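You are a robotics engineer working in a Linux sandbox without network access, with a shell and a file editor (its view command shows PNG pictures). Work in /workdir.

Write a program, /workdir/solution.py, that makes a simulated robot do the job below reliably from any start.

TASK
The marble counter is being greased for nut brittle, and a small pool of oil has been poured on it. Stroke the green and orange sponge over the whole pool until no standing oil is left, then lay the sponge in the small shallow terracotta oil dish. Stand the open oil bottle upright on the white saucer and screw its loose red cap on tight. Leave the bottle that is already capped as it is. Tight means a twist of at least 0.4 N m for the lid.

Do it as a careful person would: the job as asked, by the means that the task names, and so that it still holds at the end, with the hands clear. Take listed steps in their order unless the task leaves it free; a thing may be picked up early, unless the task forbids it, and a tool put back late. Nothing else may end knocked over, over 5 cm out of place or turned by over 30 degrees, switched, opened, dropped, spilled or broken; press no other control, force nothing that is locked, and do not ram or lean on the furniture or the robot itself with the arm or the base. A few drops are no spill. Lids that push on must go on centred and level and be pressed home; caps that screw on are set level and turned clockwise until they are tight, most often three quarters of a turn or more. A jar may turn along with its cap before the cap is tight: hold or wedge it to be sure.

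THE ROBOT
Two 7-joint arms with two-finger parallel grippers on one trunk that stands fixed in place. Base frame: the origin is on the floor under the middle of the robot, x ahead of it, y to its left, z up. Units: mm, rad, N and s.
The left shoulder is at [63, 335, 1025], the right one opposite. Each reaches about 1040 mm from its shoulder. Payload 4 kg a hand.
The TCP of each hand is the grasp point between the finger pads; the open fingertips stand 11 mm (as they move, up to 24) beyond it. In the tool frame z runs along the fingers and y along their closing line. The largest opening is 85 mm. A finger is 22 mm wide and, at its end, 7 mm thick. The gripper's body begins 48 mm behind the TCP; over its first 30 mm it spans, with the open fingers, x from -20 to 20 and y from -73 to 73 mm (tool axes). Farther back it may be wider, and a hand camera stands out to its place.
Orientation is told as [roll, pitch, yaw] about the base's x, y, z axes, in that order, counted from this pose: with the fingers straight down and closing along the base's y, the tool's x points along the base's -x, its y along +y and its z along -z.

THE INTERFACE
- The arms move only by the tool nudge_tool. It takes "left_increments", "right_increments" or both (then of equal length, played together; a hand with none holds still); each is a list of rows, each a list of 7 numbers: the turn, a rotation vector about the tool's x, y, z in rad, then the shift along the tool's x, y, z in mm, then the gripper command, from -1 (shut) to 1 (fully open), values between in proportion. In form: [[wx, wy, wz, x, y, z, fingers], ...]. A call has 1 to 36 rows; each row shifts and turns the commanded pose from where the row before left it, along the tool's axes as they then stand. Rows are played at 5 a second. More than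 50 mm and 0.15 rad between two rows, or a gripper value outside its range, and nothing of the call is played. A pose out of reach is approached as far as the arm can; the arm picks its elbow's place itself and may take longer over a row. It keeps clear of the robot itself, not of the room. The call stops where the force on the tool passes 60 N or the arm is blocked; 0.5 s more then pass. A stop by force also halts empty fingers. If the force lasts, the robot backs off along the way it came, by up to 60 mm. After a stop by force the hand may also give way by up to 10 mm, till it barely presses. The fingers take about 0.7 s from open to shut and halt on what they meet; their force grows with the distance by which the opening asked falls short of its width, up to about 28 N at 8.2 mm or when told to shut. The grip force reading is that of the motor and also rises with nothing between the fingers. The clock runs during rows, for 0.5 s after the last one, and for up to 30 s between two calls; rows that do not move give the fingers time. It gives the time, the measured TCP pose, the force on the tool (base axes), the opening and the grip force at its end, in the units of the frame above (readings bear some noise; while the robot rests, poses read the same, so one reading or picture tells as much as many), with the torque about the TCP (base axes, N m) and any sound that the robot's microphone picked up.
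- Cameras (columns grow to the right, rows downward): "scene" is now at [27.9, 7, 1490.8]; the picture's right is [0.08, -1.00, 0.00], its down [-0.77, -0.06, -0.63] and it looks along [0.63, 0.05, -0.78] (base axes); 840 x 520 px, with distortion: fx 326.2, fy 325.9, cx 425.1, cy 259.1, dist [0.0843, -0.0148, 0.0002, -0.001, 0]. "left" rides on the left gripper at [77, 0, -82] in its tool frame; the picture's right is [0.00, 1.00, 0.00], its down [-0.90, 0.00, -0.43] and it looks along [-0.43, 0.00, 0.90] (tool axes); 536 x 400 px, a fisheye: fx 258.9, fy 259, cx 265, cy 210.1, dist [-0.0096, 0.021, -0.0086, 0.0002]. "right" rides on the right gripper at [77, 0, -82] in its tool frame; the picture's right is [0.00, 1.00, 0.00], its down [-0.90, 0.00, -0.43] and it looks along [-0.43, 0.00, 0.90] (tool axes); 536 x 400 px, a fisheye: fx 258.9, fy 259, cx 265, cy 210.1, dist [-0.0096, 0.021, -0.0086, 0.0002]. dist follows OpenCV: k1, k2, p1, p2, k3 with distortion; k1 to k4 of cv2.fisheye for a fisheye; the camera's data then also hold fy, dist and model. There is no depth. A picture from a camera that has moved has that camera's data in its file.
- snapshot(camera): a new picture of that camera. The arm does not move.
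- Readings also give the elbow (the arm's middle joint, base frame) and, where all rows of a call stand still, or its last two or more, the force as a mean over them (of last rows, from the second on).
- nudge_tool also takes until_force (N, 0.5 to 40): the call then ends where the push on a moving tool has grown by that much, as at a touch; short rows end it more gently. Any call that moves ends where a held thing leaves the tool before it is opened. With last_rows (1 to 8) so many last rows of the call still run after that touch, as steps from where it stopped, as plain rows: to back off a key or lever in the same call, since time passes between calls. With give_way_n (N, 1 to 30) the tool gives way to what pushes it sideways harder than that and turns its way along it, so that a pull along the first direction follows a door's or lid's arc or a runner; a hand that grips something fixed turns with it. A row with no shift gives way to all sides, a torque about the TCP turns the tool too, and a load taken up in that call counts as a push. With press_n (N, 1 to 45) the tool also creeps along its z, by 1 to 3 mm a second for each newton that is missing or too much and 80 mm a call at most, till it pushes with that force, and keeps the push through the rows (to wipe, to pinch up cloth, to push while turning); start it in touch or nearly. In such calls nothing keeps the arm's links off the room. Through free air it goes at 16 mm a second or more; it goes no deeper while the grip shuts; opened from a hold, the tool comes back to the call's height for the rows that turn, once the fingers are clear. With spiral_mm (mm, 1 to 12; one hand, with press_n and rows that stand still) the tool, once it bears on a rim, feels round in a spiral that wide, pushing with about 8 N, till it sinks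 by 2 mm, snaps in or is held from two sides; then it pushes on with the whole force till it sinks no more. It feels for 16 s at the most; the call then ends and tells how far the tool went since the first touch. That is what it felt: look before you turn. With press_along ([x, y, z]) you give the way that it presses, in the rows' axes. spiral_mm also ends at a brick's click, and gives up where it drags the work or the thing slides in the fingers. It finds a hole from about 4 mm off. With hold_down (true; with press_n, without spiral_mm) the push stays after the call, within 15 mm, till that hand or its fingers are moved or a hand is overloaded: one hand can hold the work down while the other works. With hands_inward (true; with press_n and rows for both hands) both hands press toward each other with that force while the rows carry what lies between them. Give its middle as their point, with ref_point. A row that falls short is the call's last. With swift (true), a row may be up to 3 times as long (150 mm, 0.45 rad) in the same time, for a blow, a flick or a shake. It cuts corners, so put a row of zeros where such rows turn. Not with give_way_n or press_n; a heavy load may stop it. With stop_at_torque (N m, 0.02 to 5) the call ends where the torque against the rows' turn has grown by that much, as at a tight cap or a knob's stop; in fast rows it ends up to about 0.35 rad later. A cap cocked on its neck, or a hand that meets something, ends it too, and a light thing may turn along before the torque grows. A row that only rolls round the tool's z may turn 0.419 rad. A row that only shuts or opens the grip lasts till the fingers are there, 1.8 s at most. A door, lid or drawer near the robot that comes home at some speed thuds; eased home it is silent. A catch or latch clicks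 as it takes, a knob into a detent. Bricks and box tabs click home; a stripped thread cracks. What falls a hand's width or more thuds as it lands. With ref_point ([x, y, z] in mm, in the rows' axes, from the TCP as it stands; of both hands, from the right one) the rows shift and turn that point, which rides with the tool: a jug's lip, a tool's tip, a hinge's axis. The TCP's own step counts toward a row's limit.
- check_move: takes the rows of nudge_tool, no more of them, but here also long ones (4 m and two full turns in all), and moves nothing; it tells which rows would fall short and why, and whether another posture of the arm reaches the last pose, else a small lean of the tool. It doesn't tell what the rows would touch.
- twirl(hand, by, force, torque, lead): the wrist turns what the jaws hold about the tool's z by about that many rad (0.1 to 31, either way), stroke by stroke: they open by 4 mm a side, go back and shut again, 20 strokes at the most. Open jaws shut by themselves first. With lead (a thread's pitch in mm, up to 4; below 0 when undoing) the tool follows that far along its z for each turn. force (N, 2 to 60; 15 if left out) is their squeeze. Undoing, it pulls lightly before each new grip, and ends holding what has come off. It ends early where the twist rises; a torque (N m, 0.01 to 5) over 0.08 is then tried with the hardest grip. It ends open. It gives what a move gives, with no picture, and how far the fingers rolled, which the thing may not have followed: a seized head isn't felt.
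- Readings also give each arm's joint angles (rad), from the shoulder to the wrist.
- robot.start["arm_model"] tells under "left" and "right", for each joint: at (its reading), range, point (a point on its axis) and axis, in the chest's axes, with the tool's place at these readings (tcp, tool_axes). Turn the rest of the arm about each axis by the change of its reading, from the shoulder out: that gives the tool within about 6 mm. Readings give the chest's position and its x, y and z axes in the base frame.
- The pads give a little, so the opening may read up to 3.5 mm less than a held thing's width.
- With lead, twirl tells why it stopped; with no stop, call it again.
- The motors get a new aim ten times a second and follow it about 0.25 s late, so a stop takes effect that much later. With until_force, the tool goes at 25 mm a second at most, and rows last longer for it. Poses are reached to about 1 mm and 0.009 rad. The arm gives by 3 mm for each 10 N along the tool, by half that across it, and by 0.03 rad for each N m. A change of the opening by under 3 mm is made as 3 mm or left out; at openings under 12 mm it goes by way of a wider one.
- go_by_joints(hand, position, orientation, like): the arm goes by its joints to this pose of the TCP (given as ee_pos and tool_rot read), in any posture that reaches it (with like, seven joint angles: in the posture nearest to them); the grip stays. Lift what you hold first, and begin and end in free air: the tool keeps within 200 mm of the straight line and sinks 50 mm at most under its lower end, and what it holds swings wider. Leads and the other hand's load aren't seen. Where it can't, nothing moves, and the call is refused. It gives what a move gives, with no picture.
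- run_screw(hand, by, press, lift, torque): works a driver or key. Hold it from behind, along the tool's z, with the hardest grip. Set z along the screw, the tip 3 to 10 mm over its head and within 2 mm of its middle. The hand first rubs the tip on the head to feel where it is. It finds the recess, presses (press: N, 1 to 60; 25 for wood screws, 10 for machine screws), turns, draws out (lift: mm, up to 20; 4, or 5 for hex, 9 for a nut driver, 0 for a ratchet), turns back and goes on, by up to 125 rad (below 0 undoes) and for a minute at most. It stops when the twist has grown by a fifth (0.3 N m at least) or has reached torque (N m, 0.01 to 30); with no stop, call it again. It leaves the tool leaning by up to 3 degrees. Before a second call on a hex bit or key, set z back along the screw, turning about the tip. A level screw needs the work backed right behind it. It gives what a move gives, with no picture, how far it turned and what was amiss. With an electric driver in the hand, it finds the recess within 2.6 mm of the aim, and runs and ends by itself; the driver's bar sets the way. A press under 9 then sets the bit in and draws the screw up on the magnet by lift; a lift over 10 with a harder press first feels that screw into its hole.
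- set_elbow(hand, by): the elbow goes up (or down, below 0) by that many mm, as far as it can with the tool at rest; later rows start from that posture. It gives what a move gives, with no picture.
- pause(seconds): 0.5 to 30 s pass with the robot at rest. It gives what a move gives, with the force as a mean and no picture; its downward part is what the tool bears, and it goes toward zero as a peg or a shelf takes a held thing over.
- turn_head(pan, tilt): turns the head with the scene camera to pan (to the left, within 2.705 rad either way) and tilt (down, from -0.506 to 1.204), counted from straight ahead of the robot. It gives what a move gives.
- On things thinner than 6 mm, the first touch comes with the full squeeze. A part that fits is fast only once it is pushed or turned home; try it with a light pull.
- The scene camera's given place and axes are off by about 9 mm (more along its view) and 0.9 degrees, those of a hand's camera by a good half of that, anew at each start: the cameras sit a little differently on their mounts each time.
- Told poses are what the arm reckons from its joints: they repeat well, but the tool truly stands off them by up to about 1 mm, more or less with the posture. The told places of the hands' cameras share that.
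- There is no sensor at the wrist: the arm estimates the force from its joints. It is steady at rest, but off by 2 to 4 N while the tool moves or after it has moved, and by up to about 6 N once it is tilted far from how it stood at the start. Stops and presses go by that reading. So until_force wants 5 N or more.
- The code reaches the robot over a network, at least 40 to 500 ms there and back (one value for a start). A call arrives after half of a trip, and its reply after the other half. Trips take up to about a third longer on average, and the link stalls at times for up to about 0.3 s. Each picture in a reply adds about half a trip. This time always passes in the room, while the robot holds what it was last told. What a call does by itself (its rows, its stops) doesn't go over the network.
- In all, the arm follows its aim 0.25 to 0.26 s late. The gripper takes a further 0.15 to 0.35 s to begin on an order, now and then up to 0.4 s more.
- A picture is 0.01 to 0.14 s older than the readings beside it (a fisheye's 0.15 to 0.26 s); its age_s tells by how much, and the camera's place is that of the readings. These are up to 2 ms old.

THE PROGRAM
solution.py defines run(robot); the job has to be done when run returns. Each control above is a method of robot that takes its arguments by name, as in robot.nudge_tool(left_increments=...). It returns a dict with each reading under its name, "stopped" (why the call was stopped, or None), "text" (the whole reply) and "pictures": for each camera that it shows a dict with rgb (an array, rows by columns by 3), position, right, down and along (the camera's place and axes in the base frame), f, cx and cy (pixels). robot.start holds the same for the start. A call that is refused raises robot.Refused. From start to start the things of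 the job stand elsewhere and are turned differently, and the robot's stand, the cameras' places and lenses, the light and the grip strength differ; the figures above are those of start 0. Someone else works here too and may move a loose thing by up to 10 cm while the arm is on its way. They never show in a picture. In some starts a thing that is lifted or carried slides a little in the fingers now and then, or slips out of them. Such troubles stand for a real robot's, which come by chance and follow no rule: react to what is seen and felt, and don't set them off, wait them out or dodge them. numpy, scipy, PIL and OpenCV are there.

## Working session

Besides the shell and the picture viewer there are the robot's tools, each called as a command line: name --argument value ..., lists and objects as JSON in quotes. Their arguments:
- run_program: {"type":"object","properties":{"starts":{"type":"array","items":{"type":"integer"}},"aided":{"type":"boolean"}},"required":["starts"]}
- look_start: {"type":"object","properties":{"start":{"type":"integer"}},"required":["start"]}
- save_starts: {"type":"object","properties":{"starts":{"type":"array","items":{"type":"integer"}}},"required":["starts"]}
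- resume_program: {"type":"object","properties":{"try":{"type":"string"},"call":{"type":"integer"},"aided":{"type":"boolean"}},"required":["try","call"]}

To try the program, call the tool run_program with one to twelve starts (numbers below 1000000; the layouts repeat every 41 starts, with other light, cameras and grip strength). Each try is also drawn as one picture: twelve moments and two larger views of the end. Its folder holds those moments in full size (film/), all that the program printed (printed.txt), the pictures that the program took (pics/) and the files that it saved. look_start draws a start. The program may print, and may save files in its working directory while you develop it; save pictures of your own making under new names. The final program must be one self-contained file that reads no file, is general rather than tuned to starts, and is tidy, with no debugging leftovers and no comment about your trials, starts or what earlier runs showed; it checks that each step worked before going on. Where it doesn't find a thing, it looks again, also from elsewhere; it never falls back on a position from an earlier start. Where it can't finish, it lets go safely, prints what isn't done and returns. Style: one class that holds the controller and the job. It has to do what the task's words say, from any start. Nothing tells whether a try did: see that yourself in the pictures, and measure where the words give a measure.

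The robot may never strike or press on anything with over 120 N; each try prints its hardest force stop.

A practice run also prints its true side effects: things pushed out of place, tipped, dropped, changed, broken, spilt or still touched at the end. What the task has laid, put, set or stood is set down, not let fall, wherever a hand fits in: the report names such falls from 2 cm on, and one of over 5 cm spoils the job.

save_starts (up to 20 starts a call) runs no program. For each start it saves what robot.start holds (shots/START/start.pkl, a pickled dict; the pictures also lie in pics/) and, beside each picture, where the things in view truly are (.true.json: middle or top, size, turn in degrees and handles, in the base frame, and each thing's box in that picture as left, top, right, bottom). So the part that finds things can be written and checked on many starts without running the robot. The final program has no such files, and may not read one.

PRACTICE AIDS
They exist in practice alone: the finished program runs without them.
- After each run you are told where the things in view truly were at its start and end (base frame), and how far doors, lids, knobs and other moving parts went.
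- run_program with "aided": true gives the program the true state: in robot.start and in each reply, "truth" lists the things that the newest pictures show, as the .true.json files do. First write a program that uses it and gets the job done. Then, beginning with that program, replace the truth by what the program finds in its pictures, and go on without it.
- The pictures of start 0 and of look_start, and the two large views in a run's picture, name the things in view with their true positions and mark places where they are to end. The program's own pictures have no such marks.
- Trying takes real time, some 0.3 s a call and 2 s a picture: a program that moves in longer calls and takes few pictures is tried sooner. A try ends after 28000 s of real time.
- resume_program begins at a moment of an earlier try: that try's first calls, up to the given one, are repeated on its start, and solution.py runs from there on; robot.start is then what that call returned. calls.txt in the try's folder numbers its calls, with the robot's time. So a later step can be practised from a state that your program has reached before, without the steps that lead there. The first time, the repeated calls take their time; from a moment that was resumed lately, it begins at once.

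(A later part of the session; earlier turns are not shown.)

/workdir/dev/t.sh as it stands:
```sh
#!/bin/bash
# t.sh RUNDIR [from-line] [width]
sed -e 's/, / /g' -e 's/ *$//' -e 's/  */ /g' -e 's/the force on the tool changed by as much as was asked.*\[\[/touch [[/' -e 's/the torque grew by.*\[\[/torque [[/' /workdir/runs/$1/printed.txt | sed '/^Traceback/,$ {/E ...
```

run_program --starts '[22,23,24,25,26,27,28,29,55,59,60,45]' --aided true

```text
start 22: the program ran to its end; ended at 356 s after 182 calls; force stops 0; side effects: none; picture: runs/021_start22/film.png
truly, at the start (base frame, mm): polishing pad middle [506.0, -118.0, 946.0]; board oil dish middle [540.0, 98.0, 941.0], turned -30.0 degrees; oil bottle middle [859.0, 74.0, 1029.0], turned 43.0 degrees; saucer middle [360.0, -106.0, 938.0], turned 17.0 degrees; hob front left knob middle [390.0, 210.0, 950.0], turned to 0.0 degrees (shut 0.0, open 160.0); hob back left knob middle [510.0, 210.0, 950.0], turned to 0.0 degrees (shut 0.0, open 160.0); curtain ring middle [232.0, 171.0, 870.0], slid to 0.0 (shut 0.0, open 160.0); curtain ring middle [232.0, 262.0, 870.0], slid to 0.0 (shut 0.0, open 241.0); curtain ring middle [232.0, 35.0, 870.0], slid to 0.0 (shut 0.0, open 80.0); lid middle [620.0, -100.0, 938.0], turned -90.0 degrees; hob back right knob middle [630.0, 210.0, 950.0], turned to 0.0 degrees (shut 0.0, open 160.0); lid middle [737.0, 86.0, 1123.0], turned -80.0 degrees
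truly, at the end (base frame, mm): polishing pad middle [538.0, 97.0, 968.0]; board oil dish middle [540.0, 98.0, 941.0], turned -30.0 degrees; oil bottle middle [359.0, -108.0, 1034.0], turned -26.0 degrees; saucer middle [360.0, -106.0, 938.0], turned 17.0 degrees; lid middle [359.0, -108.0, 1129.0], turned 109.0 degrees; hob front left knob middle [390.0, 210.0, 950.0], turned to 0.0 degrees (shut 0.0, open 160.0); curtain ring middle [232.0, 394.0, 870.0], slid to 0.0 (shut 0.0, open 321.0); hob back left knob middle [510.0, 210.0, 950.0], turned to 0.0 degrees (shut 0.0, open 160.0); curtain ring middle [232.0, 498.0, 870.0], slid to 0.0 (shut 0.0, open 401.0); curtain ring middle [232.0, 262.0, 870.0], slid to 0.0 (shut 0.0, open 241.0); curtain ring middle [232.0, 617.0, 870.0], slid to 0.0 (shut 0.0, open 481.0); curtain ring middle [232.0, 171.0, 870.0], slid to 0.0 (shut 0.0, open 160.0)
truly, parts that move: hob front left knob turns from 0 (shut) to 160 (open) degrees: 0 at the start, 0 to 0 on the way, 0 at the end; hob back left knob turns from 0 (shut) to 160 (open) degrees: 0 at the start, 0 to 0 on the way, 0 at the end; curtain ring slides from 0 (shut) to 160 (open) mm: 0 at the start, 0 to 0 on the way, 0 at the end; curtain ring slides from 0 (shut) to 241 (open) mm: 0 at the start, 0 to 0 on the way, 0 at the end; curtain ring slides from 0 (shut) to 80 (open) mm: 0 at the start, 0 to 0 on the way, 0 at the end; hob back right knob turns from 0 (shut) to 160 (open) degrees: 0 at the start, 0 to 0 on the way, 0 at the end; curtain ring slides from 0 (shut) to 321 (open) mm: 0 at the start, 0 to 0 on the way, 0 at the end; curtain ring slides from 0 (shut) to 401 (open) mm: 0 at the start, 0 to 0 on the way, 0 at the end

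start 23: the program ran to its end; ended at 364 s after 181 calls; force stops 0; side effects: none; picture: runs/021_start23/film.png
truly, at the start (base frame, mm): polishing pad middle [548.0, -177.0, 946.0]; board oil dish middle [548.0, 44.0, 941.0], turned -25.0 degrees; oil bottle middle [747.0, -121.0, 1029.0], turned -88.0 degrees; saucer middle [365.0, -145.0, 938.0], turned -90.0 degrees; hob front left knob middle [440.0, 160.0, 950.0], turned to 0.0 degrees (shut 0.0, open 160.0); hob back left knob middle [560.0, 160.0, 950.0], turned to 0.0 degrees (shut 0.0, open 160.0); curtain ring middle [282.0, 121.0, 870.0], slid to 0.0 (shut 0.0, open 160.0); curtain ring middle [282.0, 212.0, 870.0], slid to 0.0 (shut 0.0, open 241.0); curtain ring middle [282.0, -15.0, 870.0], slid to 0.0 (shut 0.0, open 80.0); hob back right knob middle [680.0, 160.0, 950.0], turned to 0.0 degrees (shut 0.0, open 160.0); lid middle [787.0, 36.0, 1123.0], turned -80.0 degrees; curtain ring middle [282.0, 344.0, 870.0], slid to 0.0 (shut 0.0, open 321.0); lid middle [670.0, -150.0, 938.0], turned -90.0 degrees
truly, at the end (base frame, mm): polishing pad middle [546.0, 41.0, 968.0]; board oil dish middle [548.0, 44.0, 941.0], turned -25.0 degrees; oil bottle middle [364.0, -143.0, 1034.0], turned -85.0 degrees; saucer middle [365.0, -145.0, 938.0], turned -90.0 degrees; lid middle [364.0, -143.0, 1128.0], turned 100.0 degrees; curtain ring middle [282.0, 448.0, 870.0], slid to 0.0 (shut 0.0, open 401.0); curtain ring middle [282.0, 344.0, 870.0], slid to 0.0 (shut 0.0, open 321.0); hob front left knob middle [440.0, 160.0, 950.0], turned to 0.0 degrees (shut 0.0, open 160.0); curtain ring middle [282.0, 567.0, 870.0], slid to 0.0 (shut 0.0, open 481.0); curtain ring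 middle [282.0, 212.0, 870.0], slid to 0.0 (shut 0.0, open 241.0); hob back left knob middle [560.0, 160.0, 950.0], turned to 0.0 degrees (shut 0.0, open 160.0)
truly, parts that move: hob front left knob turns from 0 (shut) to 160 (open) degrees: 0 at the start, 0 to 0 on the way, 0 at the end; hob back left knob turns from 0 (shut) to 160 (open) degrees: 0 at the start, 0 to 0 on the way, 0 at the end; curtain ring slides from 0 (shut) to 160 (open) mm: 0 at the start, 0 to 0 on the way, 0 at the end; curtain ring slides from 0 (shut) to 241 (open) mm: 0 at the start, 0 to 0 on the way, 0 at the end; curtain ring slides from 0 (shut) to 80 (open) mm: 0 at the start, 0 to 0 on the way, 0 at the end; hob back right knob turns from 0 (shut) to 160 (open) degrees: 0 at the start, 0 to 0 on the way, 0 at the end; curtain ring slides from 0 (shut) to 321 (open) mm: 0 at the start, 0 to 0 on the way, 0 at the end; curtain ring slides from 0 (shut) to 401 (open) mm: 0 at the start, 0 to 0 on the way, 0 at the end

start 24: the program ran to its end; ended at 321 s after 169 calls; force stops 0; side effects: none; picture: runs/021_start24/film.png
truly, at the start (base frame, mm): polishing pad middle [602.0, -107.0, 946.0]; board oil dish middle [614.0, 67.0, 941.0], turned 113.0 degrees; oil bottle middle [779.0, -26.0, 1029.0], turned 152.0 degrees; saucer middle [416.0, -109.0, 938.0], turned -83.0 degrees; hob front left knob middle [490.0, 210.0, 950.0], turned to 0.0 degrees (shut 0.0, open 160.0); curtain ring middle [332.0, 171.0, 870.0], slid to 0.0 (shut 0.0, open 160.0); curtain ring middle [332.0, 35.0, 870.0], slid to 0.0 (shut 0.0, open 80.0); curtain ring middle [332.0, 262.0, 870.0], slid to 0.0 (shut 0.0, open 241.0); hob back left knob middle [610.0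, 210.0, 950.0], turned to 0.0 degrees (shut 0.0, open 160.0)
truly, at the end (base frame, mm): polishing pad middle [613.0, 65.0, 968.0]; board oil dish middle [614.0, 67.0, 941.0], turned 113.0 degrees; oil bottle middle [418.0, -110.0, 1034.0], turned 162.0 degrees; saucer middle [416.0, -109.0, 938.0], turned -83.0 degrees; lid middle [418.0, -110.0, 1129.0], turned 115.0 degrees; curtain ring middle [332.0, 394.0, 870.0], slid to 0.0 (shut 0.0, open 321.0); hob front left knob middle [490.0, 210.0, 950.0], turned to 0.0 degrees (shut 0.0, open 160.0); curtain ring middle [332.0, 498.0, 870.0], slid to 0.0 (shut 0.0, open 401.0); curtain ring middle [332.0, 262.0, 870.0], slid to 0.0 (shut 0.0, open 241.0); curtain ring middle [332.0, 617.0, 870.0], slid to 0.0 (shut 0.0, open 481.0); curtain ring middle [332.0, 171.0, 870.0], slid to 0.0 (shut 0.0, open 160.0); hob back left knob middle [610.0, 210.0, 950.0], turned to 0.0 degrees (shut 0.0, open 160.0)
truly, parts that move: hob front left knob turns from 0 (shut) to 160 (open) degrees: 0 at the start, 0 to 0 on the way, 0 at the end; curtain ring slides from 0 (shut) to 160 (open) mm: 0 at the start, 0 to 0 on the way, 0 at the end; curtain ring slides from 0 (shut) to 80 (open) mm: 0 at the start, 0 to 0 on the way, 0 at the end; curtain ring slides from 0 (shut) to 241 (open) mm: 0 at the start, 0 to 0 on the way, 0 at the end; hob back left knob turns from 0 (shut) to 160 (open) degrees: 0 at the start, 0 to 0 on the way, 0 at the end; curtain ring slides from 0 (shut) to 321 (open) mm: 0 at the start, 0 to 0 on the way, 0 at the end; curtain ring slides from 0 (shut) to 401 (open) mm: 0 at the start, 0 to 0 on the way, 0 at the end; curtain ring slides from 0 (shut) to 481 (open) mm: 0 at the start, 0 to 0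 on the way, 0 at the end

start 25: the program ran to its end; ended at 360 s after 196 calls; force stops 0; side effects: none; picture: runs/021_start25/film.png
truly, at the start (base frame, mm): polishing pad middle [492.0, -61.0, 946.0]; board oil dish middle [498.0, 90.0, 941.0], turned -109.0 degrees; oil bottle middle [711.0, -52.0, 1029.0], turned -95.0 degrees; saucer middle [298.0, -114.0, 938.0], turned -7.0 degrees; hob front left knob middle [390.0, 210.0, 950.0], turned to 0.0 degrees (shut 0.0, open 160.0); hob back left knob middle [510.0, 210.0, 950.0], turned to 0.0 degrees (shut 0.0, open 160.0); curtain ring middle [232.0, 171.0, 870.0], slid to 0.0 (shut 0.0, open 160.0); curtain ring middle [232.0, 262.0, 870.0], slid to 0.0 (shut 0.0, open 241.0); curtain ring middle [232.0, 35.0, 870.0], slid to 0.0 (shut 0.0, open 80.0); hob back right knob middle [630.0, 210.0, 950.0], turned to 0.0 degrees (shut 0.0, open 160.0); lid middle [737.0, 86.0, 1123.0], turned -80.0 degrees; lid middle [620.0, -100.0, 938.0], turned -90.0 degrees
truly, at the end (base frame, mm): polishing pad middle [498.0, 87.0, 968.0]; board oil dish middle [498.0, 90.0, 941.0], turned -109.0 degrees; oil bottle middle [298.0, -115.0, 1034.0], turned -83.0 degrees; saucer middle [298.0, -114.0, 938.0], turned -7.0 degrees; lid middle [298.0, -115.0, 1129.0], turned 87.0 degrees; hob front left knob middle [390.0, 210.0, 950.0], turned to 0.0 degrees (shut 0.0, open 160.0); curtain ring middle [232.0, 394.0, 870.0], slid to 0.0 (shut 0.0, open 321.0); hob back left knob middle [510.0, 210.0, 950.0], turned to 0.0 degrees (shut 0.0, open 160.0); curtain ring middle [232.0, 498.0, 870.0], slid to 0.0 (shut 0.0, open 401.0); curtain ring middle [232.0, 262.0, 870.0], slid to 0.0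 (shut 0.0, open 241.0); curtain ring middle [232.0, 617.0, 870.0], slid to 0.0 (shut 0.0, open 481.0); curtain ring middle [232.0, 171.0, 870.0], slid to 0.0 (shut 0.0, open 160.0)
truly, parts that move: hob front left knob turns from 0 (shut) to 160 (open) degrees: 0 at the start, 0 to 0 on the way, 0 at the end; hob back left knob turns from 0 (shut) to 160 (open) degrees: 0 at the start, 0 to 0 on the way, 0 at the end; curtain ring slides from 0 (shut) to 160 (open) mm: 0 at the start, 0 to 0 on the way, 0 at the end; curtain ring slides from 0 (shut) to 241 (open) mm: 0 at the start, 0 to 0 on the way, 0 at the end; curtain ring slides from 0 (shut) to 80 (open) mm: 0 at the start, 0 to 0 on the way, 0 at the end; hob back right knob turns from 0 (shut) to 160 (open) degrees: 0 at the start, 0 to 0 on the way, 0 at the end; curtain ring slides from 0 (shut) to 321 (open) mm: 0 at the start, 0 to 0 on the way, 0 at the end; curtain ring slides from 0 (shut) to 401 (open) mm: 0 at the start, 0 to 0 on the way, 0 at the end

start 26: the program ran to its end; ended at 343 s after 176 calls; force stops 0; side effects: none; picture: runs/021_start26/film.png
truly, at the start (base frame, mm): polishing pad middle [489.0, -129.0, 946.0]; board oil dish middle [533.0, 36.0, 941.0], turned 7.0 degrees; oil bottle middle [702.0, -58.0, 1029.0], turned -64.0 degrees; saucer middle [323.0, -87.0, 938.0], turned -104.0 degrees; hob front left knob middle [390.0, 210.0, 950.0], turned to 0.0 degrees (shut 0.0, open 160.0); hob back left knob middle [510.0, 210.0, 950.0], turned to 0.0 degrees (shut 0.0, open 160.0); curtain ring middle [232.0, 171.0, 870.0], slid to 0.0 (shut 0.0, open 160.0); lid middle [737.0, 86.0, 1123.0], turned -80.0 degrees; curtain ring middle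 [232.0, 35.0, 870.0], slid to 0.0 (shut 0.0, open 80.0); hob back right knob middle [630.0, 210.0, 950.0], turned to 0.0 degrees (shut 0.0, open 160.0); curtain ring middle [232.0, 262.0, 870.0], slid to 0.0 (shut 0.0, open 241.0); lid middle [620.0, -100.0, 938.0], turned -90.0 degrees; vinegar bottle middle [737.0, 86.0, 1029.0], turned -80.0 degrees
truly, at the end (base frame, mm): polishing pad middle [533.0, 34.0, 968.0]; board oil dish middle [533.0, 36.0, 941.0], turned 7.0 degrees; oil bottle middle [326.0, -88.0, 1034.0], turned -58.0 degrees; saucer middle [323.0, -87.0, 938.0], turned -104.0 degrees; lid middle [326.0, -88.0, 1129.0], turned 87.0 degrees; hob front left knob middle [390.0, 210.0, 950.0], turned to 0.0 degrees (shut 0.0, open 160.0); curtain ring middle [232.0, 394.0, 870.0], slid to 0.0 (shut 0.0, open 321.0); hob back left knob middle [510.0, 210.0, 950.0], turned to 0.0 degrees (shut 0.0, open 160.0); curtain ring middle [232.0, 498.0, 870.0], slid to 0.0 (shut 0.0, open 401.0); curtain ring middle [232.0, 262.0, 870.0], slid to 0.0 (shut 0.0, open 241.0); curtain ring middle [232.0, 617.0, 870.0], slid to 0.0 (shut 0.0, open 481.0); curtain ring middle [232.0, 171.0, 870.0], slid to 0.0 (shut 0.0, open 160.0)
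truly, parts that move: hob front left knob turns from 0 (shut) to 160 (open) degrees: 0 at the start, 0 to 0 on the way, 0 at the end; hob back left knob turns from 0 (shut) to 160 (open) degrees: 0 at the start, 0 to 0 on the way, 0 at the end; curtain ring slides from 0 (shut) to 160 (open) mm: 0 at the start, 0 to 0 on the way, 0 at the end; curtain ring slides from 0 (shut) to 80 (open) mm: 0 at the start, 0 to 0 on the way, 0 at the end; hob back right knob turns from 0 (shut) to 160 (open) degrees: 0 at the start, 0 to 0 on the way, 0 at the end; curtain ring slides from 0 (shut) to 241 (open) mm: 0 at the start, 0 to 0 on the way, 0 at the end; curtain ring slides from 0 (shut) to 321 (open) mm: 0 at the start, 0 to 0 on the way, 0 at the end; curtain ring slides from 0 (shut) to 401 (open) mm: 0 at the start, 0 to 0 on the way, 0 at the end

start 27: the program ran to its end; ended at 322 s after 181 calls; force stops 0; side effects: none; picture: runs/021_start27/film.png
truly, at the start (base frame, mm): polishing pad middle [547.0, -153.0, 946.0]; board oil dish middle [627.0, 41.0, 941.0], turned 154.0 degrees; oil bottle middle [748.0, -90.0, 1029.0], turned -97.0 degrees; saucer middle [405.0, -147.0, 938.0], turned -166.0 degrees; hob front left knob middle [440.0, 160.0, 950.0], turned to 0.0 degrees (shut 0.0, open 160.0); hob back left knob middle [560.0, 160.0, 950.0], turned to 0.0 degrees (shut 0.0, open 160.0); curtain ring middle [282.0, 121.0, 870.0], slid to 0.0 (shut 0.0, open 160.0); curtain ring middle [282.0, 212.0, 870.0], slid to 0.0 (shut 0.0, open 241.0); curtain ring middle [282.0, -15.0, 870.0], slid to 0.0 (shut 0.0, open 80.0); curtain ring middle [282.0, 344.0, 870.0], slid to 0.0 (shut 0.0, open 321.0); hob back right knob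 middle [680.0, 160.0, 950.0], turned to 0.0 degrees (shut 0.0, open 160.0)
truly, at the end (base frame, mm): polishing pad middle [626.0, 40.0, 968.0]; board oil dish middle [627.0, 41.0, 941.0], turned 154.0 degrees; oil bottle middle [409.0, -148.0, 1034.0], turned -92.0 degrees; saucer middle [405.0, -147.0, 938.0], turned -166.0 degrees; lid middle [409.0, -148.0, 1129.0], turned 115.0 degrees; curtain ring middle [282.0, 448.0, 870.0], slid to 0.0 (shut 0.0, open 401.0); curtain ring middle [282.0, 344.0, 870.0], slid to 0.0 (shut 0.0, open 321.0); hob front left knob middle [440.0, 160.0, 950.0], turned to 0.0 degrees (shut 0.0, open 160.0); curtain ring middle [282.0, 567.0, 870.0], slid to 0.0 (shut 0.0, open 481.0); curtain ring middle [282.0, 212.0, 870.0], slid to 0.0 (shut 0.0, open 241.0); hob back left knob middle [560.0, 160.0, 950.0], turned to 0.0 degrees (shut 0.0, open 160.0)
truly, parts that move: hob front left knob turns from 0 (shut) to 160 (open) degrees: 0 at the start, 0 to 0 on the way, 0 at the end; hob back left knob turns from 0 (shut) to 160 (open) degrees: 0 at the start, 0 to 0 on the way, 0 at the end; curtain ring slides from 0 (shut) to 160 (open) mm: 0 at the start, 0 to 0 on the way, 0 at the end; curtain ring slides from 0 (shut) to 241 (open) mm: 0 at the start, 0 to 0 on the way, 0 at the end; curtain ring slides from 0 (shut) to 80 (open) mm: 0 at the start, 0 to 0 on the way, 0 at the end; curtain ring slides from 0 (shut) to 321 (open) mm: 0 at the start, 0 to 0 on the way, 0 at the end; hob back right knob turns from 0 (shut) to 160 (open) degrees: 0 at the start, 0 to 0 on the way, 0 at the end; curtain ring slides from 0 (shut) to 401 (open) mm: 0 at the start, 0 to 0 on the way, 0 at the end

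start 28: the program ran to its end; ended at 391 s after 182 calls; force stops 0; side effects: none; picture: runs/021_start28/film.png
truly, at the start (base frame, mm): polishing pad middle [570.0, -71.0, 946.0]; board oil dish middle [671.0, 106.0, 941.0], turned 77.0 degrees; oil bottle middle [795.0, -74.0, 1029.0], turned 60.0 degrees; saucer middle [417.0, -28.0, 938.0], turned 176.0 degrees; hob front left knob middle [490.0, 260.0, 950.0], turned to 0.0 degrees (shut 0.0, open 160.0); curtain ring middle [332.0, 85.0, 870.0], slid to 0.0 (shut 0.0, open 80.0); curtain ring middle [332.0, 221.0, 870.0], slid to 0.0 (shut 0.0, open 160.0); curtain ring middle [332.0, 312.0, 870.0], slid to 0.0 (shut 0.0, open 241.0); hob back left knob middle [610.0, 260.0, 950.0], turned to 0.0 degrees (shut 0.0, open 160.0)
truly, at the end (base frame, mm): polishing pad middle [670.0, 105.0, 968.0]; board oil dish middle [671.0, 106.0, 941.0], turned 77.0 degrees; oil bottle middle [420.0, -27.0, 1034.0], turned 73.0 degrees; saucer middle [417.0, -28.0, 938.0], turned 176.0 degrees; hob front left knob middle [490.0, 260.0, 950.0], turned to 0.0 degrees (shut 0.0, open 160.0); curtain ring middle [332.0, 444.0, 870.0], slid to 0.0 (shut 0.0, open 321.0); curtain ring middle [332.0, 312.0, 870.0], slid to 0.0 (shut 0.0, open 241.0); curtain ring middle [332.0, 548.0, 870.0], slid to 0.0 (shut 0.0, open 401.0); lid middle [420.0, -27.0, 1129.0], turned -40.0 degrees; curtain ring middle [332.0, 221.0, 870.0], slid to 0.0 (shut 0.0, open 160.0); hob back left knob middle [610.0, 260.0, 950.0], turned to 0.0 degrees (shut 0.0, open 160.0)
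truly, parts that move: hob front left knob turns from 0 (shut) to 160 (open) degrees: 0 at the start, 0 to 0 on the way, 0 at the end; curtain ring slides from 0 (shut) to 80 (open) mm: 0 at the start, 0 to 0 on the way, 0 at the end; curtain ring slides from 0 (shut) to 160 (open) mm: 0 at the start, 0 to 0 on the way, 0 at the end; curtain ring slides from 0 (shut) to 241 (open) mm: 0 at the start, 0 to 0 on the way, 0 at the end; hob back left knob turns from 0 (shut) to 160 (open) degrees: 0 at the start, 0 to 0 on the way, 0 at the end; curtain ring slides from 0 (shut) to 321 (open) mm: 0 at the start, 0 to 0 on the way, 0 at the end; curtain ring slides from 0 (shut) to 401 (open) mm: 0 at the start, 0 to 0 on the way, 0 at the end; hob back right knob turns from 0 (shut) to 160 (open) degrees: 0 at the start, 0 to 0 on the way, 0 at the end

start 29: the program ran to its end; ended at 335 s after 184 calls; force stops 0; side effects: none; picture: runs/021_start29/film.png
truly, at the start (base frame, mm): polishing pad middle [498.0, -129.0, 946.0]; board oil dish middle [554.0, 75.0, 941.0], turned 168.0 degrees; oil bottle middle [897.0, 60.0, 1029.0], turned 46.0 degrees; saucer middle [340.0, -91.0, 938.0], turned -15.0 degrees; hob front left knob middle [440.0, 210.0, 950.0], turned to 0.0 degrees (shut 0.0, open 160.0); hob back left knob middle [560.0, 210.0, 950.0], turned to 0.0 degrees (shut 0.0, open 160.0); curtain ring middle [282.0, 171.0, 870.0], slid to 0.0 (shut 0.0, open 160.0); curtain ring middle [282.0, 262.0, 870.0], slid to 0.0 (shut 0.0, open 241.0); curtain ring middle [282.0, 35.0, 870.0], slid to 0.0 (shut 0.0, open 80.0); curtain ring middle [282.0, 394.0, 870.0], slid to 0.0 (shut 0.0, open 321.0); hob back right knob middle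 [680.0, 210.0, 950.0], turned to 0.0 degrees (shut 0.0, open 160.0)
truly, at the end (base frame, mm): polishing pad middle [553.0, 74.0, 968.0]; board oil dish middle [554.0, 75.0, 941.0], turned 168.0 degrees; oil bottle middle [342.0, -93.0, 1034.0], turned -5.0 degrees; saucer middle [340.0, -91.0, 938.0], turned -15.0 degrees; lid middle [342.0, -93.0, 1129.0], turned -16.0 degrees; hob front left knob middle [440.0, 210.0, 950.0], turned to 0.0 degrees (shut 0.0, open 160.0); curtain ring middle [282.0, 394.0, 870.0], slid to 0.0 (shut 0.0, open 321.0); curtain ring middle [282.0, 498.0, 870.0], slid to 0.0 (shut 0.0, open 401.0); curtain ring middle [282.0, 262.0, 870.0], slid to 0.0 (shut 0.0, open 241.0); hob back left knob middle [560.0, 210.0, 950.0], turned to 0.0 degrees (shut 0.0, open 160.0); curtain ring middle [282.0, 617.0, 870.0], slid to 0.0 (shut 0.0, open 481.0); curtain ring middle [282.0, 171.0, 870.0], slid to 0.0 (shut 0.0, open 160.0)
truly, parts that move: hob front left knob turns from 0 (shut) to 160 (open) degrees: 0 at the start, 0 to 0 on the way, 0 at the end; hob back left knob turns from 0 (shut) to 160 (open) degrees: 0 at the start, 0 to 0 on the way, 0 at the end; curtain ring slides from 0 (shut) to 160 (open) mm: 0 at the start, 0 to 0 on the way, 0 at the end; curtain ring slides from 0 (shut) to 241 (open) mm: 0 at the start, 0 to 0 on the way, 0 at the end; curtain ring slides from 0 (shut) to 80 (open) mm: 0 at the start, 0 to 0 on the way, 0 at the end; curtain ring slides from 0 (shut) to 321 (open) mm: 0 at the start, 0 to 0 on the way, 0 at the end; hob back right knob turns from 0 (shut) to 160 (open) degrees: 0 at the start, 0 to 0 on the way, 0 at the end; curtain ring slides from 0 (shut) to 401 (open) mm: 0 at the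 start, 0 to 0 on the way, 0 at the end

start 55: the program ran to its end; ended at 358 s after 188 calls; force stops 0; side effects: none; picture: runs/021_start55/film.png
truly, at the start (base frame, mm): polishing pad middle [516.0, -130.0, 946.0]; board oil dish middle [586.0, 54.0, 941.0], turned 48.0 degrees; oil bottle middle [746.0, -76.0, 1029.0], turned 138.0 degrees; saucer middle [346.0, -106.0, 938.0], turned 17.0 degrees; hob front left knob middle [440.0, 210.0, 950.0], turned to 0.0 degrees (shut 0.0, open 160.0); hob back left knob middle [560.0, 210.0, 950.0], turned to 0.0 degrees (shut 0.0, open 160.0); curtain ring middle [282.0, 171.0, 870.0], slid to 0.0 (shut 0.0, open 160.0); curtain ring middle [282.0, 262.0, 870.0], slid to 0.0 (shut 0.0, open 241.0); hob back right knob middle [680.0, 210.0, 950.0], turned to 0.0 degrees (shut 0.0, open 160.0)
truly, at the end (base frame, mm): polishing pad middle [584.0, 53.0, 968.0]; board oil dish middle [586.0, 54.0, 941.0], turned 48.0 degrees; oil bottle middle [345.0, -106.0, 1034.0], turned 148.0 degrees; saucer middle [346.0, -106.0, 938.0], turned 17.0 degrees; lid middle [345.0, -106.0, 1129.0], turned 64.0 degrees; hob front left knob middle [440.0, 210.0, 950.0], turned to 0.0 degrees (shut 0.0, open 160.0); curtain ring middle [282.0, 394.0, 870.0], slid to 0.0 (shut 0.0, open 321.0); curtain ring middle [282.0, 498.0, 870.0], slid to 0.0 (shut 0.0, open 401.0); curtain ring middle [282.0, 262.0, 870.0], slid to 0.0 (shut 0.0, open 241.0); hob back left knob middle [560.0, 210.0, 950.0], turned to 0.0 degrees (shut 0.0, open 160.0); curtain ring middle [282.0, 617.0, 870.0], slid to 0.0 (shut 0.0, open 481.0); curtain ring middle [282.0, 171.0, 870.0], slid to 0.0 (shut 0.0, open 160.0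)
truly, parts that move: hob front left knob turns from 0 (shut) to 160 (open) degrees: 0 at the start, 0 to 0 on the way, 0 at the end; hob back left knob turns from 0 (shut) to 160 (open) degrees: 0 at the start, 0 to 0 on the way, 0 at the end; curtain ring slides from 0 (shut) to 160 (open) mm: 0 at the start, 0 to 0 on the way, 0 at the end; curtain ring slides from 0 (shut) to 241 (open) mm: 0 at the start, 0 to 0 on the way, 0 at the end; hob back right knob turns from 0 (shut) to 160 (open) degrees: 0 at the start, 0 to 0 on the way, 0 at the end; curtain ring slides from 0 (shut) to 321 (open) mm: 0 at the start, 0 to 0 on the way, 0 at the end; curtain ring slides from 0 (shut) to 401 (open) mm: 0 at the start, 0 to 0 on the way, 0 at the end; curtain ring slides from 0 (shut) to 481 (open) mm: 0 at the start, 0 to 0 on the way, 0 at the end

start 59: the program ran to its end; ended at 409 s after 176 calls; force stops 0; side effects: none; picture: runs/021_start59/film.png
truly, at the start (base frame, mm): polishing pad middle [463.0, -70.0, 946.0]; board oil dish middle [551.0, 95.0, 941.0], turned -3.0 degrees; oil bottle middle [876.0, 123.0, 1029.0], turned 145.0 degrees; saucer middle [315.0, -95.0, 938.0], turned -90.0 degrees; hob front left knob middle [390.0, 210.0, 950.0], turned to 0.0 degrees (shut 0.0, open 160.0); hob back left knob middle [510.0, 210.0, 950.0], turned to 0.0 degrees (shut 0.0, open 160.0); curtain ring middle [232.0, 171.0, 870.0], slid to 0.0 (shut 0.0, open 160.0); curtain ring middle [232.0, 262.0, 870.0], slid to 0.0 (shut 0.0, open 241.0); lid middle [620.0, -100.0, 938.0], turned -90.0 degrees; curtain ring middle [232.0, 35.0, 870.0], slid to 0.0 (shut 0.0, open 80.0); hob back right knob middle [630.0, 210.0,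 950.0], turned to 0.0 degrees (shut 0.0, open 160.0); curtain ring middle [232.0, 394.0, 870.0], slid to 0.0 (shut 0.0, open 321.0); lid middle [737.0, 86.0, 1123.0], turned -80.0 degrees
truly, at the end (base frame, mm): polishing pad middle [550.0, 94.0, 968.0]; board oil dish middle [551.0, 95.0, 941.0], turned -3.0 degrees; oil bottle middle [318.0, -98.0, 1034.0], turned 64.0 degrees; saucer middle [315.0, -95.0, 938.0], turned -90.0 degrees; lid middle [318.0, -98.0, 1129.0], turned 61.0 degrees; hob front left knob middle [390.0, 210.0, 950.0], turned to 0.0 degrees (shut 0.0, open 160.0); curtain ring middle [232.0, 394.0, 870.0], slid to 0.0 (shut 0.0, open 321.0); hob back left knob middle [510.0, 210.0, 950.0], turned to 0.0 degrees (shut 0.0, open 160.0); curtain ring middle [232.0, 498.0, 870.0], slid to 0.0 (shut 0.0, open 401.0); curtain ring middle [232.0, 262.0, 870.0], slid to 0.0 (shut 0.0, open 241.0); curtain ring middle [232.0, 617.0, 870.0], slid to 0.0 (shut 0.0, open 481.0); curtain ring middle [232.0, 171.0, 870.0], slid to 0.0 (shut 0.0, open 160.0)
truly, parts that move: hob front left knob turns from 0 (shut) to 160 (open) degrees: 0 at the start, 0 to 0 on the way, 0 at the end; hob back left knob turns from 0 (shut) to 160 (open) degrees: 0 at the start, 0 to 0 on the way, 0 at the end; curtain ring slides from 0 (shut) to 160 (open) mm: 0 at the start, 0 to 0 on the way, 0 at the end; curtain ring slides from 0 (shut) to 241 (open) mm: 0 at the start, 0 to 0 on the way, 0 at the end; curtain ring slides from 0 (shut) to 80 (open) mm: 0 at the start, 0 to 0 on the way, 0 at the end; hob back right knob turns from 0 (shut) to 160 (open) degrees: 0 at the start, 0 to 0 on the way, 0 at the end; curtain ring slides from 0 (shut) to 321 (open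) mm: 0 at the start, 0 to 0 on the way, 0 at the end; curtain ring slides from 0 (shut) to 401 (open) mm: 0 at the start, 0 to 0 on the way, 0 at the end

start 60: the program ran to its end; ended at 401 s after 187 calls; force stops 0; side effects: none; picture: runs/021_start60/film.png
truly, at the start (base frame, mm): polishing pad middle [515.0, -100.0, 946.0]; board oil dish middle [660.0, 10.0, 941.0], turned -156.0 degrees; oil bottle middle [934.0, 64.0, 1029.0], turned -24.0 degrees; saucer middle [365.0, -145.0, 938.0], turned -90.0 degrees; hob front left knob middle [440.0, 160.0, 950.0], turned to 0.0 degrees (shut 0.0, open 160.0); hob back left knob middle [560.0, 160.0, 950.0], turned to 0.0 degrees (shut 0.0, open 160.0); curtain ring middle [282.0, 121.0, 870.0], slid to 0.0 (shut 0.0, open 160.0); curtain ring middle [282.0, 212.0, 870.0], slid to 0.0 (shut 0.0, open 241.0); curtain ring middle [282.0, -15.0, 870.0], slid to 0.0 (shut 0.0, open 80.0); hob back right knob middle [680.0, 160.0, 950.0], turned to 0.0 degrees (shut 0.0, open 160.0); curtain ring middle [282.0, 344.0, 870.0], slid to 0.0 (shut 0.0, open 321.0); lid middle [670.0, -150.0, 938.0], turned -90.0 degrees
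truly, at the end (base frame, mm): polishing pad middle [660.0, 8.0, 968.0]; board oil dish middle [660.0, 10.0, 941.0], turned -156.0 degrees; oil bottle middle [365.0, -146.0, 1034.0], turned -67.0 degrees; saucer middle [365.0, -145.0, 938.0], turned -90.0 degrees; lid middle [365.0, -146.0, 1129.0], turned 64.0 degrees; curtain ring middle [282.0, 448.0, 870.0], slid to 0.0 (shut 0.0, open 401.0); curtain ring middle [282.0, 344.0, 870.0], slid to 0.0 (shut 0.0, open 321.0); hob front left knob middle [440.0, 160.0, 950.0], turned to 0.0 degrees (shut 0.0, open 160.0); curtain ring middle [282.0, 567.0, 870.0], slid to 0.0 (shut 0.0, open 481.0); curtain ring middle [282.0, 212.0, 870.0], slid to 0.0 (shut 0.0, open 241.0); hob back left knob middle [560.0, 160.0, 950.0], turned to 0.0 degrees (shut 0.0, open 160.0)
truly, parts that move: hob front left knob turns from 0 (shut) to 160 (open) degrees: 0 at the start, 0 to 0 on the way, 0 at the end; hob back left knob turns from 0 (shut) to 160 (open) degrees: 0 at the start, 0 to 0 on the way, 0 at the end; curtain ring slides from 0 (shut) to 160 (open) mm: 0 at the start, 0 to 0 on the way, 0 at the end; curtain ring slides from 0 (shut) to 241 (open) mm: 0 at the start, 0 to 0 on the way, 0 at the end; curtain ring slides from 0 (shut) to 80 (open) mm: 0 at the start, 0 to 0 on the way, 0 at the end; hob back right knob turns from 0 (shut) to 160 (open) degrees: 0 at the start, 0 to 0 on the way, 0 at the end; curtain ring slides from 0 (shut) to 321 (open) mm: 0 at the start, 0 to 0 on the way, 0 at the end; curtain ring slides from 0 (shut) to 401 (open) mm: 0 at the start, 0 to 0 on the way, 0 at the end

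start 45: the program ran to its end; ended at 333 s after 188 calls; force stops 0; side effects: none; picture: runs/021_start45/film.png
truly, at the start (base frame, mm): polishing pad middle [562.0, -131.0, 946.0]; board oil dish middle [544.0, 7.0, 941.0], turned -4.0 degrees; oil bottle middle [938.0, 53.0, 1029.0], turned -44.0 degrees; saucer middle [365.0, -145.0, 938.0], turned -90.0 degrees; hob front left knob middle [440.0, 160.0, 950.0], turned to 0.0 degrees (shut 0.0, open 160.0); hob back left knob middle [560.0, 160.0, 950.0], turned to 0.0 degrees (shut 0.0, open 160.0); curtain ring middle [282.0, 121.0, 870.0], slid to 0.0 (shut 0.0, open 160.0); curtain ring middle [282.0, 212.0, 870.0], slid to 0.0 (shut 0.0, open 241.0); curtain ring middle [282.0, -15.0, 870.0], slid to 0.0 (shut 0.0, open 80.0); hob back right knob middle [680.0, 160.0, 950.0], turned to 0.0 degrees (shut 0.0, open 160.0)
truly, at the end (base frame, mm): polishing pad middle [542.0, 3.0, 968.0]; board oil dish middle [544.0, 7.0, 941.0], turned -4.0 degrees; oil bottle middle [364.0, -145.0, 1034.0], turned -90.0 degrees; saucer middle [365.0, -145.0, 938.0], turned -90.0 degrees; lid middle [364.0, -145.0, 1128.0], turned 99.0 degrees; curtain ring middle [282.0, 448.0, 870.0], slid to 0.0 (shut 0.0, open 401.0); curtain ring middle [282.0, 344.0, 870.0], slid to 0.0 (shut 0.0, open 321.0); hob front left knob middle [440.0, 160.0, 950.0], turned to 0.0 degrees (shut 0.0, open 160.0); curtain ring middle [282.0, 567.0, 870.0], slid to 0.0 (shut 0.0, open 481.0); curtain ring middle [282.0, 212.0, 870.0], slid to 0.0 (shut 0.0, open 241.0); hob back left knob middle [560.0, 160.0, 950.0], turned to 0.0 degrees (shut 0.0, open 160.0)
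truly, parts that move: hob front left knob turns from 0 (shut) to 160 (open) degrees: 0 at the start, 0 to 0 on the way, 0 at the end; hob back left knob turns from 0 (shut) to 160 (open) degrees: 0 at the start, 0 to 0 on the way, 0 at the end; curtain ring slides from 0 (shut) to 160 (open) mm: 0 at the start, 0 to 0 on the way, 0 at the end; curtain ring slides from 0 (shut) to 241 (open) mm: 0 at the start, 0 to 0 on the way, 0 at the end; curtain ring slides from 0 (shut) to 80 (open) mm: 0 at the start, 0 to 0 on the way, 0 at the end; hob back right knob turns from 0 (shut) to 160 (open) degrees: 0 at the start, 0 to 0 on the way, 0 at the end; curtain ring slides from 0 (shut) to 562 (open) mm: 0 at the start, 0 to 0 on the way, 0 at the end; curtain ring slides from 0 (shut) to 401 (open) mm: 0 at the start, 0 to 0 on the way, 0 at the end
```

```bash
cd /workdir; for s in 22 23 24 25 26 27 28 29 55 59 60 45; do echo == $s; dev/t.sh 021_start$s 1 170 | grep "While\|job is\|Not done\|SEARCH\|TRUTH\|ARM\|oil cells\|SOUND\|Error\|Abort\|go_by\|46 ->\|find bottle 4" | grep -v "TRUTH oil bottle.*held \[None None\]"; done
```

```text
== 22
[19 t35] find bottle 4 [855.6 72.3] err [-3.4 -1.7] score [0.56 0.81 0.57 0.6]
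[20 t40] ARM left [ 313.4 25.1 1145.7] [-15.1 29.8] err [-1.7 -0.6 -0.3] elbow [-187.3 -252.4 -122.3] [-0.887 -0.77 -0.951 1.71 -0.705 1.36 0.141]
[35 t71] ARM right [ 315.6 -16.4 1145.8] [14.8 30.2] err [ 0.5 -0.6 -0.2] elbow [-189.2 239.3 -117.8] [-0.881 -0.756 -0.986 1.696 -0.691 1.335 0.098]
[49 t99] find bottle 4 [857.6 74.4] err [-1.4 0.4] score [0.6 0.8 0.62 0.74]
[68 t138] oil cells 0
[90 t180] ARM left [ 858.5 73.9 1118. ] [-15.2 50.4] err [-1.2 0.3 6. ] elbow [-13.1 -50.2 -7.4] [0.515 0.768 0.475 0.89 -0.463 0.672 0.18]
[92 t184] ARM left [ 859.2 73.7 1144.8] [-15.1 51.4] err [ 0.5 -0.6 -9.5] elbow [-14.1 -53.9 -9.3] [0.532 0.761 0.536 0.841 -0.503 0.723 0.187]
[149 t287] grip right 46 -> 46.3 F 0.0 [ 356.6 -111.1 1149.1]
The job is done.
== 23
[19 t36] find bottle 4 [ 749. -122.4] err [ 2. -1.4] score [0.0 0.16 0.89 1.02]
[35 t78] go_by_joints left None
[49 t105] find bottle 4 [ 747.6 -120.2] err [0.6 0.8] score [0.85 0.83 0.96 1.02]
[69 t148] oil cells 0
[147 t295] grip right 46 -> 46.4 F 0.0 [ 361.7 -144.4 1149.4]
The job is done.
== 24
[19 t33] find bottle 4 [780.9 -26.3] err [ 1.9 -0.3] score [0.76 0.17 0.77 0.11]
[47 t89] find bottle 4 [779.7 -26.8] err [ 0.7 -0.8] score [0.9 0.3 0.9 0.25]
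[67 t128] oil cells 0
[144 t266] grip right 46 -> 46.0 F 0.1 [ 417.2 -112.4 1152.4]
The job is done.
== 25
[19 t32] find bottle 4 [712.5 -55.3] err [ 1.5 -3.3] score [0.12 0.29 0.95 1.01]
[20 t37] ARM left [ 305.6 43.7 1146.5] [-15.1 30. ] err [-1.5 -0.5 0.5] elbow [-188.4 -274.2 -127.6] [-0.867 -0.794 -0.871 1.754 -0.717 1.388 0.206]
[49 t98] go_by_joints right None
[49 t98] find bottle 4 [710.7 -51.1] err [-0.3 0.9] score [0.91 1.01 0.84 1.06]
[68 t136] oil cells 0
[83 t164] go_by_joints left None
While standing the bottle on the saucer: the right hand was stopped: stopped in row 7 (right hand): the held thing left the tool; the commanded pose is now the measured o
[97 t188] SEARCH bottle
[168 t301] grip right 46 -> 46.4 F 0.0 [ 296.6 -117.1 1149.9]
The job is done.
== 26
[19 t30] find bottle 4 [700.5 -67.7] err [-1.5 -9.7] score [0.89 1.02 0.02 0.0]
[20 t35] ARM left [ 304. 48.8 1145.1] [-15. 30.] err [-0.2 -0.3 -0.9] elbow [-188.3 -283.9 -131.7] [-0.874 -0.812 -0.845 1.77 -0.733 1.401 0.234]
[49 t97] go_by_joints right None
[49 t97] find bottle 4 [704.7 -59.8] err [ 2.7 -1.8] score [0.84 0.88 0.82 0.54]
[68 t136] oil cells 0
[123 t230] ARM right [ 616. -102. 1001.4] [-0.2 3. ] err [-0.3 -0.7 -0.1] elbow [ -15.1 173.1 -111.1] [-2.314 -1.035 -1.627 0.944 -1.101 1.782 0.164]
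[126 t233] ARM right [ 617.8 -100.8 962.1] [-0.1 3. ] err [-0. 0.6 -0.4] elbow [ -22.1 181.8 -120.5] [-2.292 -1.08 -1.642 1.031 -1.126 1.71 0.204]
[127 t234] ARM right [ 617.8 -100.9 956.4] [-0.1 3. ] err [-0.3 0.5 -0.2] elbow [ -22.9 183.6 -122.7] [-2.288 -1.087 -1.644 1.044 -1.127 1.7 0.209]
[129 t237] ARM right [ 618.2 -101.6 993. ] [-0.2 3. ] err [ 0.4 -0.2 0.3] elbow [ -16.2 173.2 -111.4] [-2.316 -1.042 -1.635 0.96 -1.108 1.766 0.171]
[147 t274] grip right 46 -> 45.9 F 0.0 [ 323.8 -88.6 1148.9]
[175 t338] go_by_joints right None
The job is done.
== 27
[19 t32] find bottle 4 [759.6 -93.8] err [11.6 -3.8] score [0.09 0.0 0.93 0.89]
[35 t69] go_by_joints left None
[50 t96] find bottle 4 [748. -90.7] err [-0. -0.7] score [0.85 0.75 0.94 0.92]
[70 t132] oil cells 0
[80 t149] TRUTH polishing pad [626.0 41.0 964.0] -> [626.0 40.0 968.0] tilt None held [None None]
[151 t265] grip right 46 -> 46.4 F 0.0 [ 409. -151.7 1150.5]
The job is done.
== 28
[19 t37] find bottle 4 [796.6 -71.1] err [1.6 2.9] score [0.87 0.97 0.07 0.26]
[47 t100] find bottle 4 [795.6 -74.4] err [ 0.6 -0.4] score [0.84 0.92 0.96 0.83]
[66 t144] oil cells 0
[149 t314] grip left 46 -> 46.5 F 0.0 [ 420.7 -20.8 1152.5]
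[181 t388] go_by_joints left None
The job is done.
== 29
[19 t31] find bottle 4 [897.4 61.7] err [0.4 1.7] score [0.63 0.82 0.11 0.0]
[50 t95] go_by_joints right None
[50 t95] find bottle 4 [896.6 58.4] err [-0.4 -1.6] score [0.62 0.75 0.63 0.72]
[70 t134] oil cells 0
[79 t145] TRUTH polishing pad [554.0 74.0 964.0] -> [553.0 74.0 968.0] tilt None held [None None]
[108 t204] go_by_joints left None
[154 t272] grip left 46 -> 46.4 F 0.0 [ 340.3 -87.9 1151.4]
[183 t332] go_by_joints left None
The job is done.
== 55
[19 t31] find bottle 4 [751.3 -76.3] err [ 5.3 -0.3] score [0.06 0.0 0.91 1.03]
[49 t98] go_by_joints right None
[49 t98] find bottle 4 [746.8 -77.2] err [ 0.8 -1.2] score [0.86 0.95 0.89 0.96]
[69 t141] oil cells 0
[153 t285] grip right 46 -> 46.0 F 0.0 [ 340.4 -109.2 1150.7]
The job is done.
== 59
[19 t39] find bottle 4 [887.2 118. ] err [11.2 -5. ] score [0.03 0.83 0.0 0.0]
[20 t44] ARM left [ 304.1 26.7 1145. ] [-14.9 29.7] err [ 0.1 0.3 -1. ] elbow [-194.6 -255.5 -125.7] [-0.866 -0.785 -0.923 1.724 -0.71 1.377 0.141]
[49 t116] go_by_joints right None
[49 t116] find bottle 4 [877.7 122.9] err [ 1.7 -0.1] score [0.52 0.72 0.24 0.51]
[68 t159] oil cells 0
[108 t252] go_by_joints left None
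[150 t340] grip right 46 -> 46.0 F 0.2 [ 317.3 -101.6 1149.7]
The job is done.
== 60
[19 t36] find bottle 4 [935. 60.2] err [ 1. -3.8] score [0.58 0.75 0.42 0.62]
[35 t77] go_by_joints left None
[51 t116] go_by_joints right None
[51 t116] find bottle 4 [935.2 64.2] err [1.2 0.2] score [0.63 0.79 0.55 0.65]
[71 t161] oil cells 0
[150 t325] grip right 46 -> 46.5 F 0.1 [ 363.5 -147.5 1149.5]
The job is done.
== 45
[19 t30] find bottle 4 [942.5 60.5] err [4.5 7.5] score [0.48 0.74 0.16 0.59]
[35 t67] go_by_joints left None
[50 t94] find bottle 4 [937.4 52.2] err [-0.6 -0.8] score [0.45 0.78 0.48 0.65]
[69 t128] oil cells 0
[78 t141] TRUTH polishing pad [543.0 4.0 964.0] -> [542.0 3.0 968.0] tilt None held [None None]
[109 t205] go_by_joints right None
[152 t269] grip right 46 -> 46.4 F 0.0 [ 362.8 -148.5 1150.4]
The job is done.
```

```bash
cd /workdir; for s in 22 23 24 25 26 27 28 29 55 59 60 45; do echo == $s; dev/t.sh 021_start$s 1 200 | sed -n '/ahead cap/,$p' | grep -v "find\|lid \[" | sed -e 's/SPIRAL.*touch://' | awk '/put_down|While|ahead/ {printf "%s ", substr($0,11,42); next} /array/ {print substr($0,1,30); next} /feel/ {printf "%s/%s ", $4, $8} /grip/ {printf "| "} /stopped/ {printf "S "} END {print ""}'; done
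```

```text
== 22
 ahead cap 5.5 0.40/0.0  put_down cap True [-0. 0.8 -0.1] [2.2 0.6 [141 t274] SPIRAL [] [(array([
0.36/-3.2 0.54/-0.4 0.44/3.7 | | 0.45/0.9 | 0.30/1.5 | 0.26/1.6 S 0.92/0.6 0.88/1.3 1.07/1.5 
== 23
 ahead cap 3.0 0.26/0.7  put_down cap True [0.4 0.7 9.1] [-1.3 -0. [139 t282]  [-2.0 1.4 -9.2]'] 
0.17/-1.5 0.23/2.4 0.18/5.8 | | 0.20/-2.4 | 0.04/-1.4 | 0.27/-0.8 S 0.65/-0.4 0.78/-1.0 0.93/-0.7 0.92/-0.6 0.96/-0.2 
== 24
 ahead cap 3.0 0.12/-0.7  put_down cap True [ 0.4 0.2 10.7] [0.0 -2 [138 t257]  [-1.3 4.6 -9.2]'] 
0.13/-0.3 0.22/5.2 | | 0.18/-0.2 | 0.20/-0.6 | 0.00/-0.3 S 0.70/0.3 
== 25
 ahead cap 5.0 -0.24/-0.1  put_down cap True [0.7 0.2 0.8] [0.1 -1.2 [158 t286] SPIRAL [] [(array([
-0.12/-4.3 -0.15/-0.3 -0.21/2.9 -0.15/5.9 | | -0.18/0.1 | -0.19/0.3 | -0.18/0.1 S 0.39/1.2 0.46/1.2 0.56/1.6 
== 26
 ahead cap 3.5 -0.23/-1.4  put_down cap True [0.3 0.1 9.1] [-0.5 0.8 [141 t265]  [-2.2 1.3 -9.2]'] 
-0.12/-1.4 -0.11/3.9 | | -0.11/-0.9 | -0.25/-1.7 | -0.17/-0.6 S 0.30/-1.1 0.43/-1.0 0.57/-1.1 
== 27
 ahead cap 4.0 0.03/-0.2  put_down cap True [-0.1 1. 0.8] [0.2 1.8  [141 t250] SPIRAL [] [(array([
0.04/-4.7 0.07/-1.9 0.07/2.1 0.08/4.1 | | 0.10/-1.3 | 0.01/-0.7 | -0.04/-2.9 S 0.44/-0.8 0.60/-0.3 0.73/-0.2 
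== 28
 ahead cap 2.5 -0.12/-0.9  put_down cap True [0.6 0.4 1.1] [-0.7 1.5 [139 t294] SPIRAL [] [(array([
-0.11/-3.5 -0.06/-2.1 -0.03/2.0 -0.05/5.6 | | 0.01/-0.5 | -0.15/-0.6 | -0.22/-0.8 S 0.35/-0.7 0.40/-0.7 0.54/-1.2 
== 29
 ahead cap 2.5 -0.17/-1.9  put_down cap True [0.4 0.2 0.8] [1.5 -2.0 [144 t258] SPIRAL [] [(array([
-0.07/-7.1 0.04/-2.4 0.06/-0.8 0.04/4.6 | | -0.03/-1.0 | -0.06/-2.0 | -0.03/-0.9 S 0.53/-1.5 0.78/-1.5 
== 55
 ahead cap 4.0 -0.24/-1.9  put_down cap True [0.3 0.4 0.9] [0.0 0.8  [143 t269] SPIRAL [] [(array([
-0.08/-6.0 -0.11/-3.9 -0.14/0.1 -0.20/3.5 | | -0.26/-1.5 | -0.10/-2.0 | -0.10/-1.4 S 0.40/-1.4 0.47/-0.5 0.57/-0.4 0.56/-0.4 0.52/-0.4 0.60/-1.0 
== 59
 ahead cap 4.5 0.17/0.8  put_down cap True [ 0.4 0.6 10. ] [0.9 -0 [144 t327]  [-1.0 -2.8 -9.3]']
0.09/0.6 -0.08/4.8 | | -0.07/0.5 | 0.06/0.2 | 0.08/0.5 S 0.59/1.1 0.78/0.6 
== 60
 ahead cap 2.5 0.09/-0.6  put_down cap True [ 0.4 -0.5 9.6] [-1.1 - [144 t314]  [0.0 3.2 -9.4]'] )
0.18/0.0 0.40/4.0 | | 0.26/0.2 | 0.28/-0.1 | 0.25/0.1 S 0.64/0.4 0.73/-0.1 0.66/0.0 0.66/0.5 0.84/0.8 0.95/0.5 
== 45
 ahead cap 4.5 -0.01/0.3  put_down cap True [-0.2 0.1 0.7] [-0.7 2. [142 t255] SPIRAL [] [(array([
-0.04/-4.4 0.08/0.3 0.06/2.9 0.05/5.5 | | -0.03/-0.6 | 0.00/-0.6 | -0.08/0.8 S 0.27/1.4 0.33/1.4 0.47/1.5 0.53/1.5 0.54/1.6 0.62/1.8 
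```

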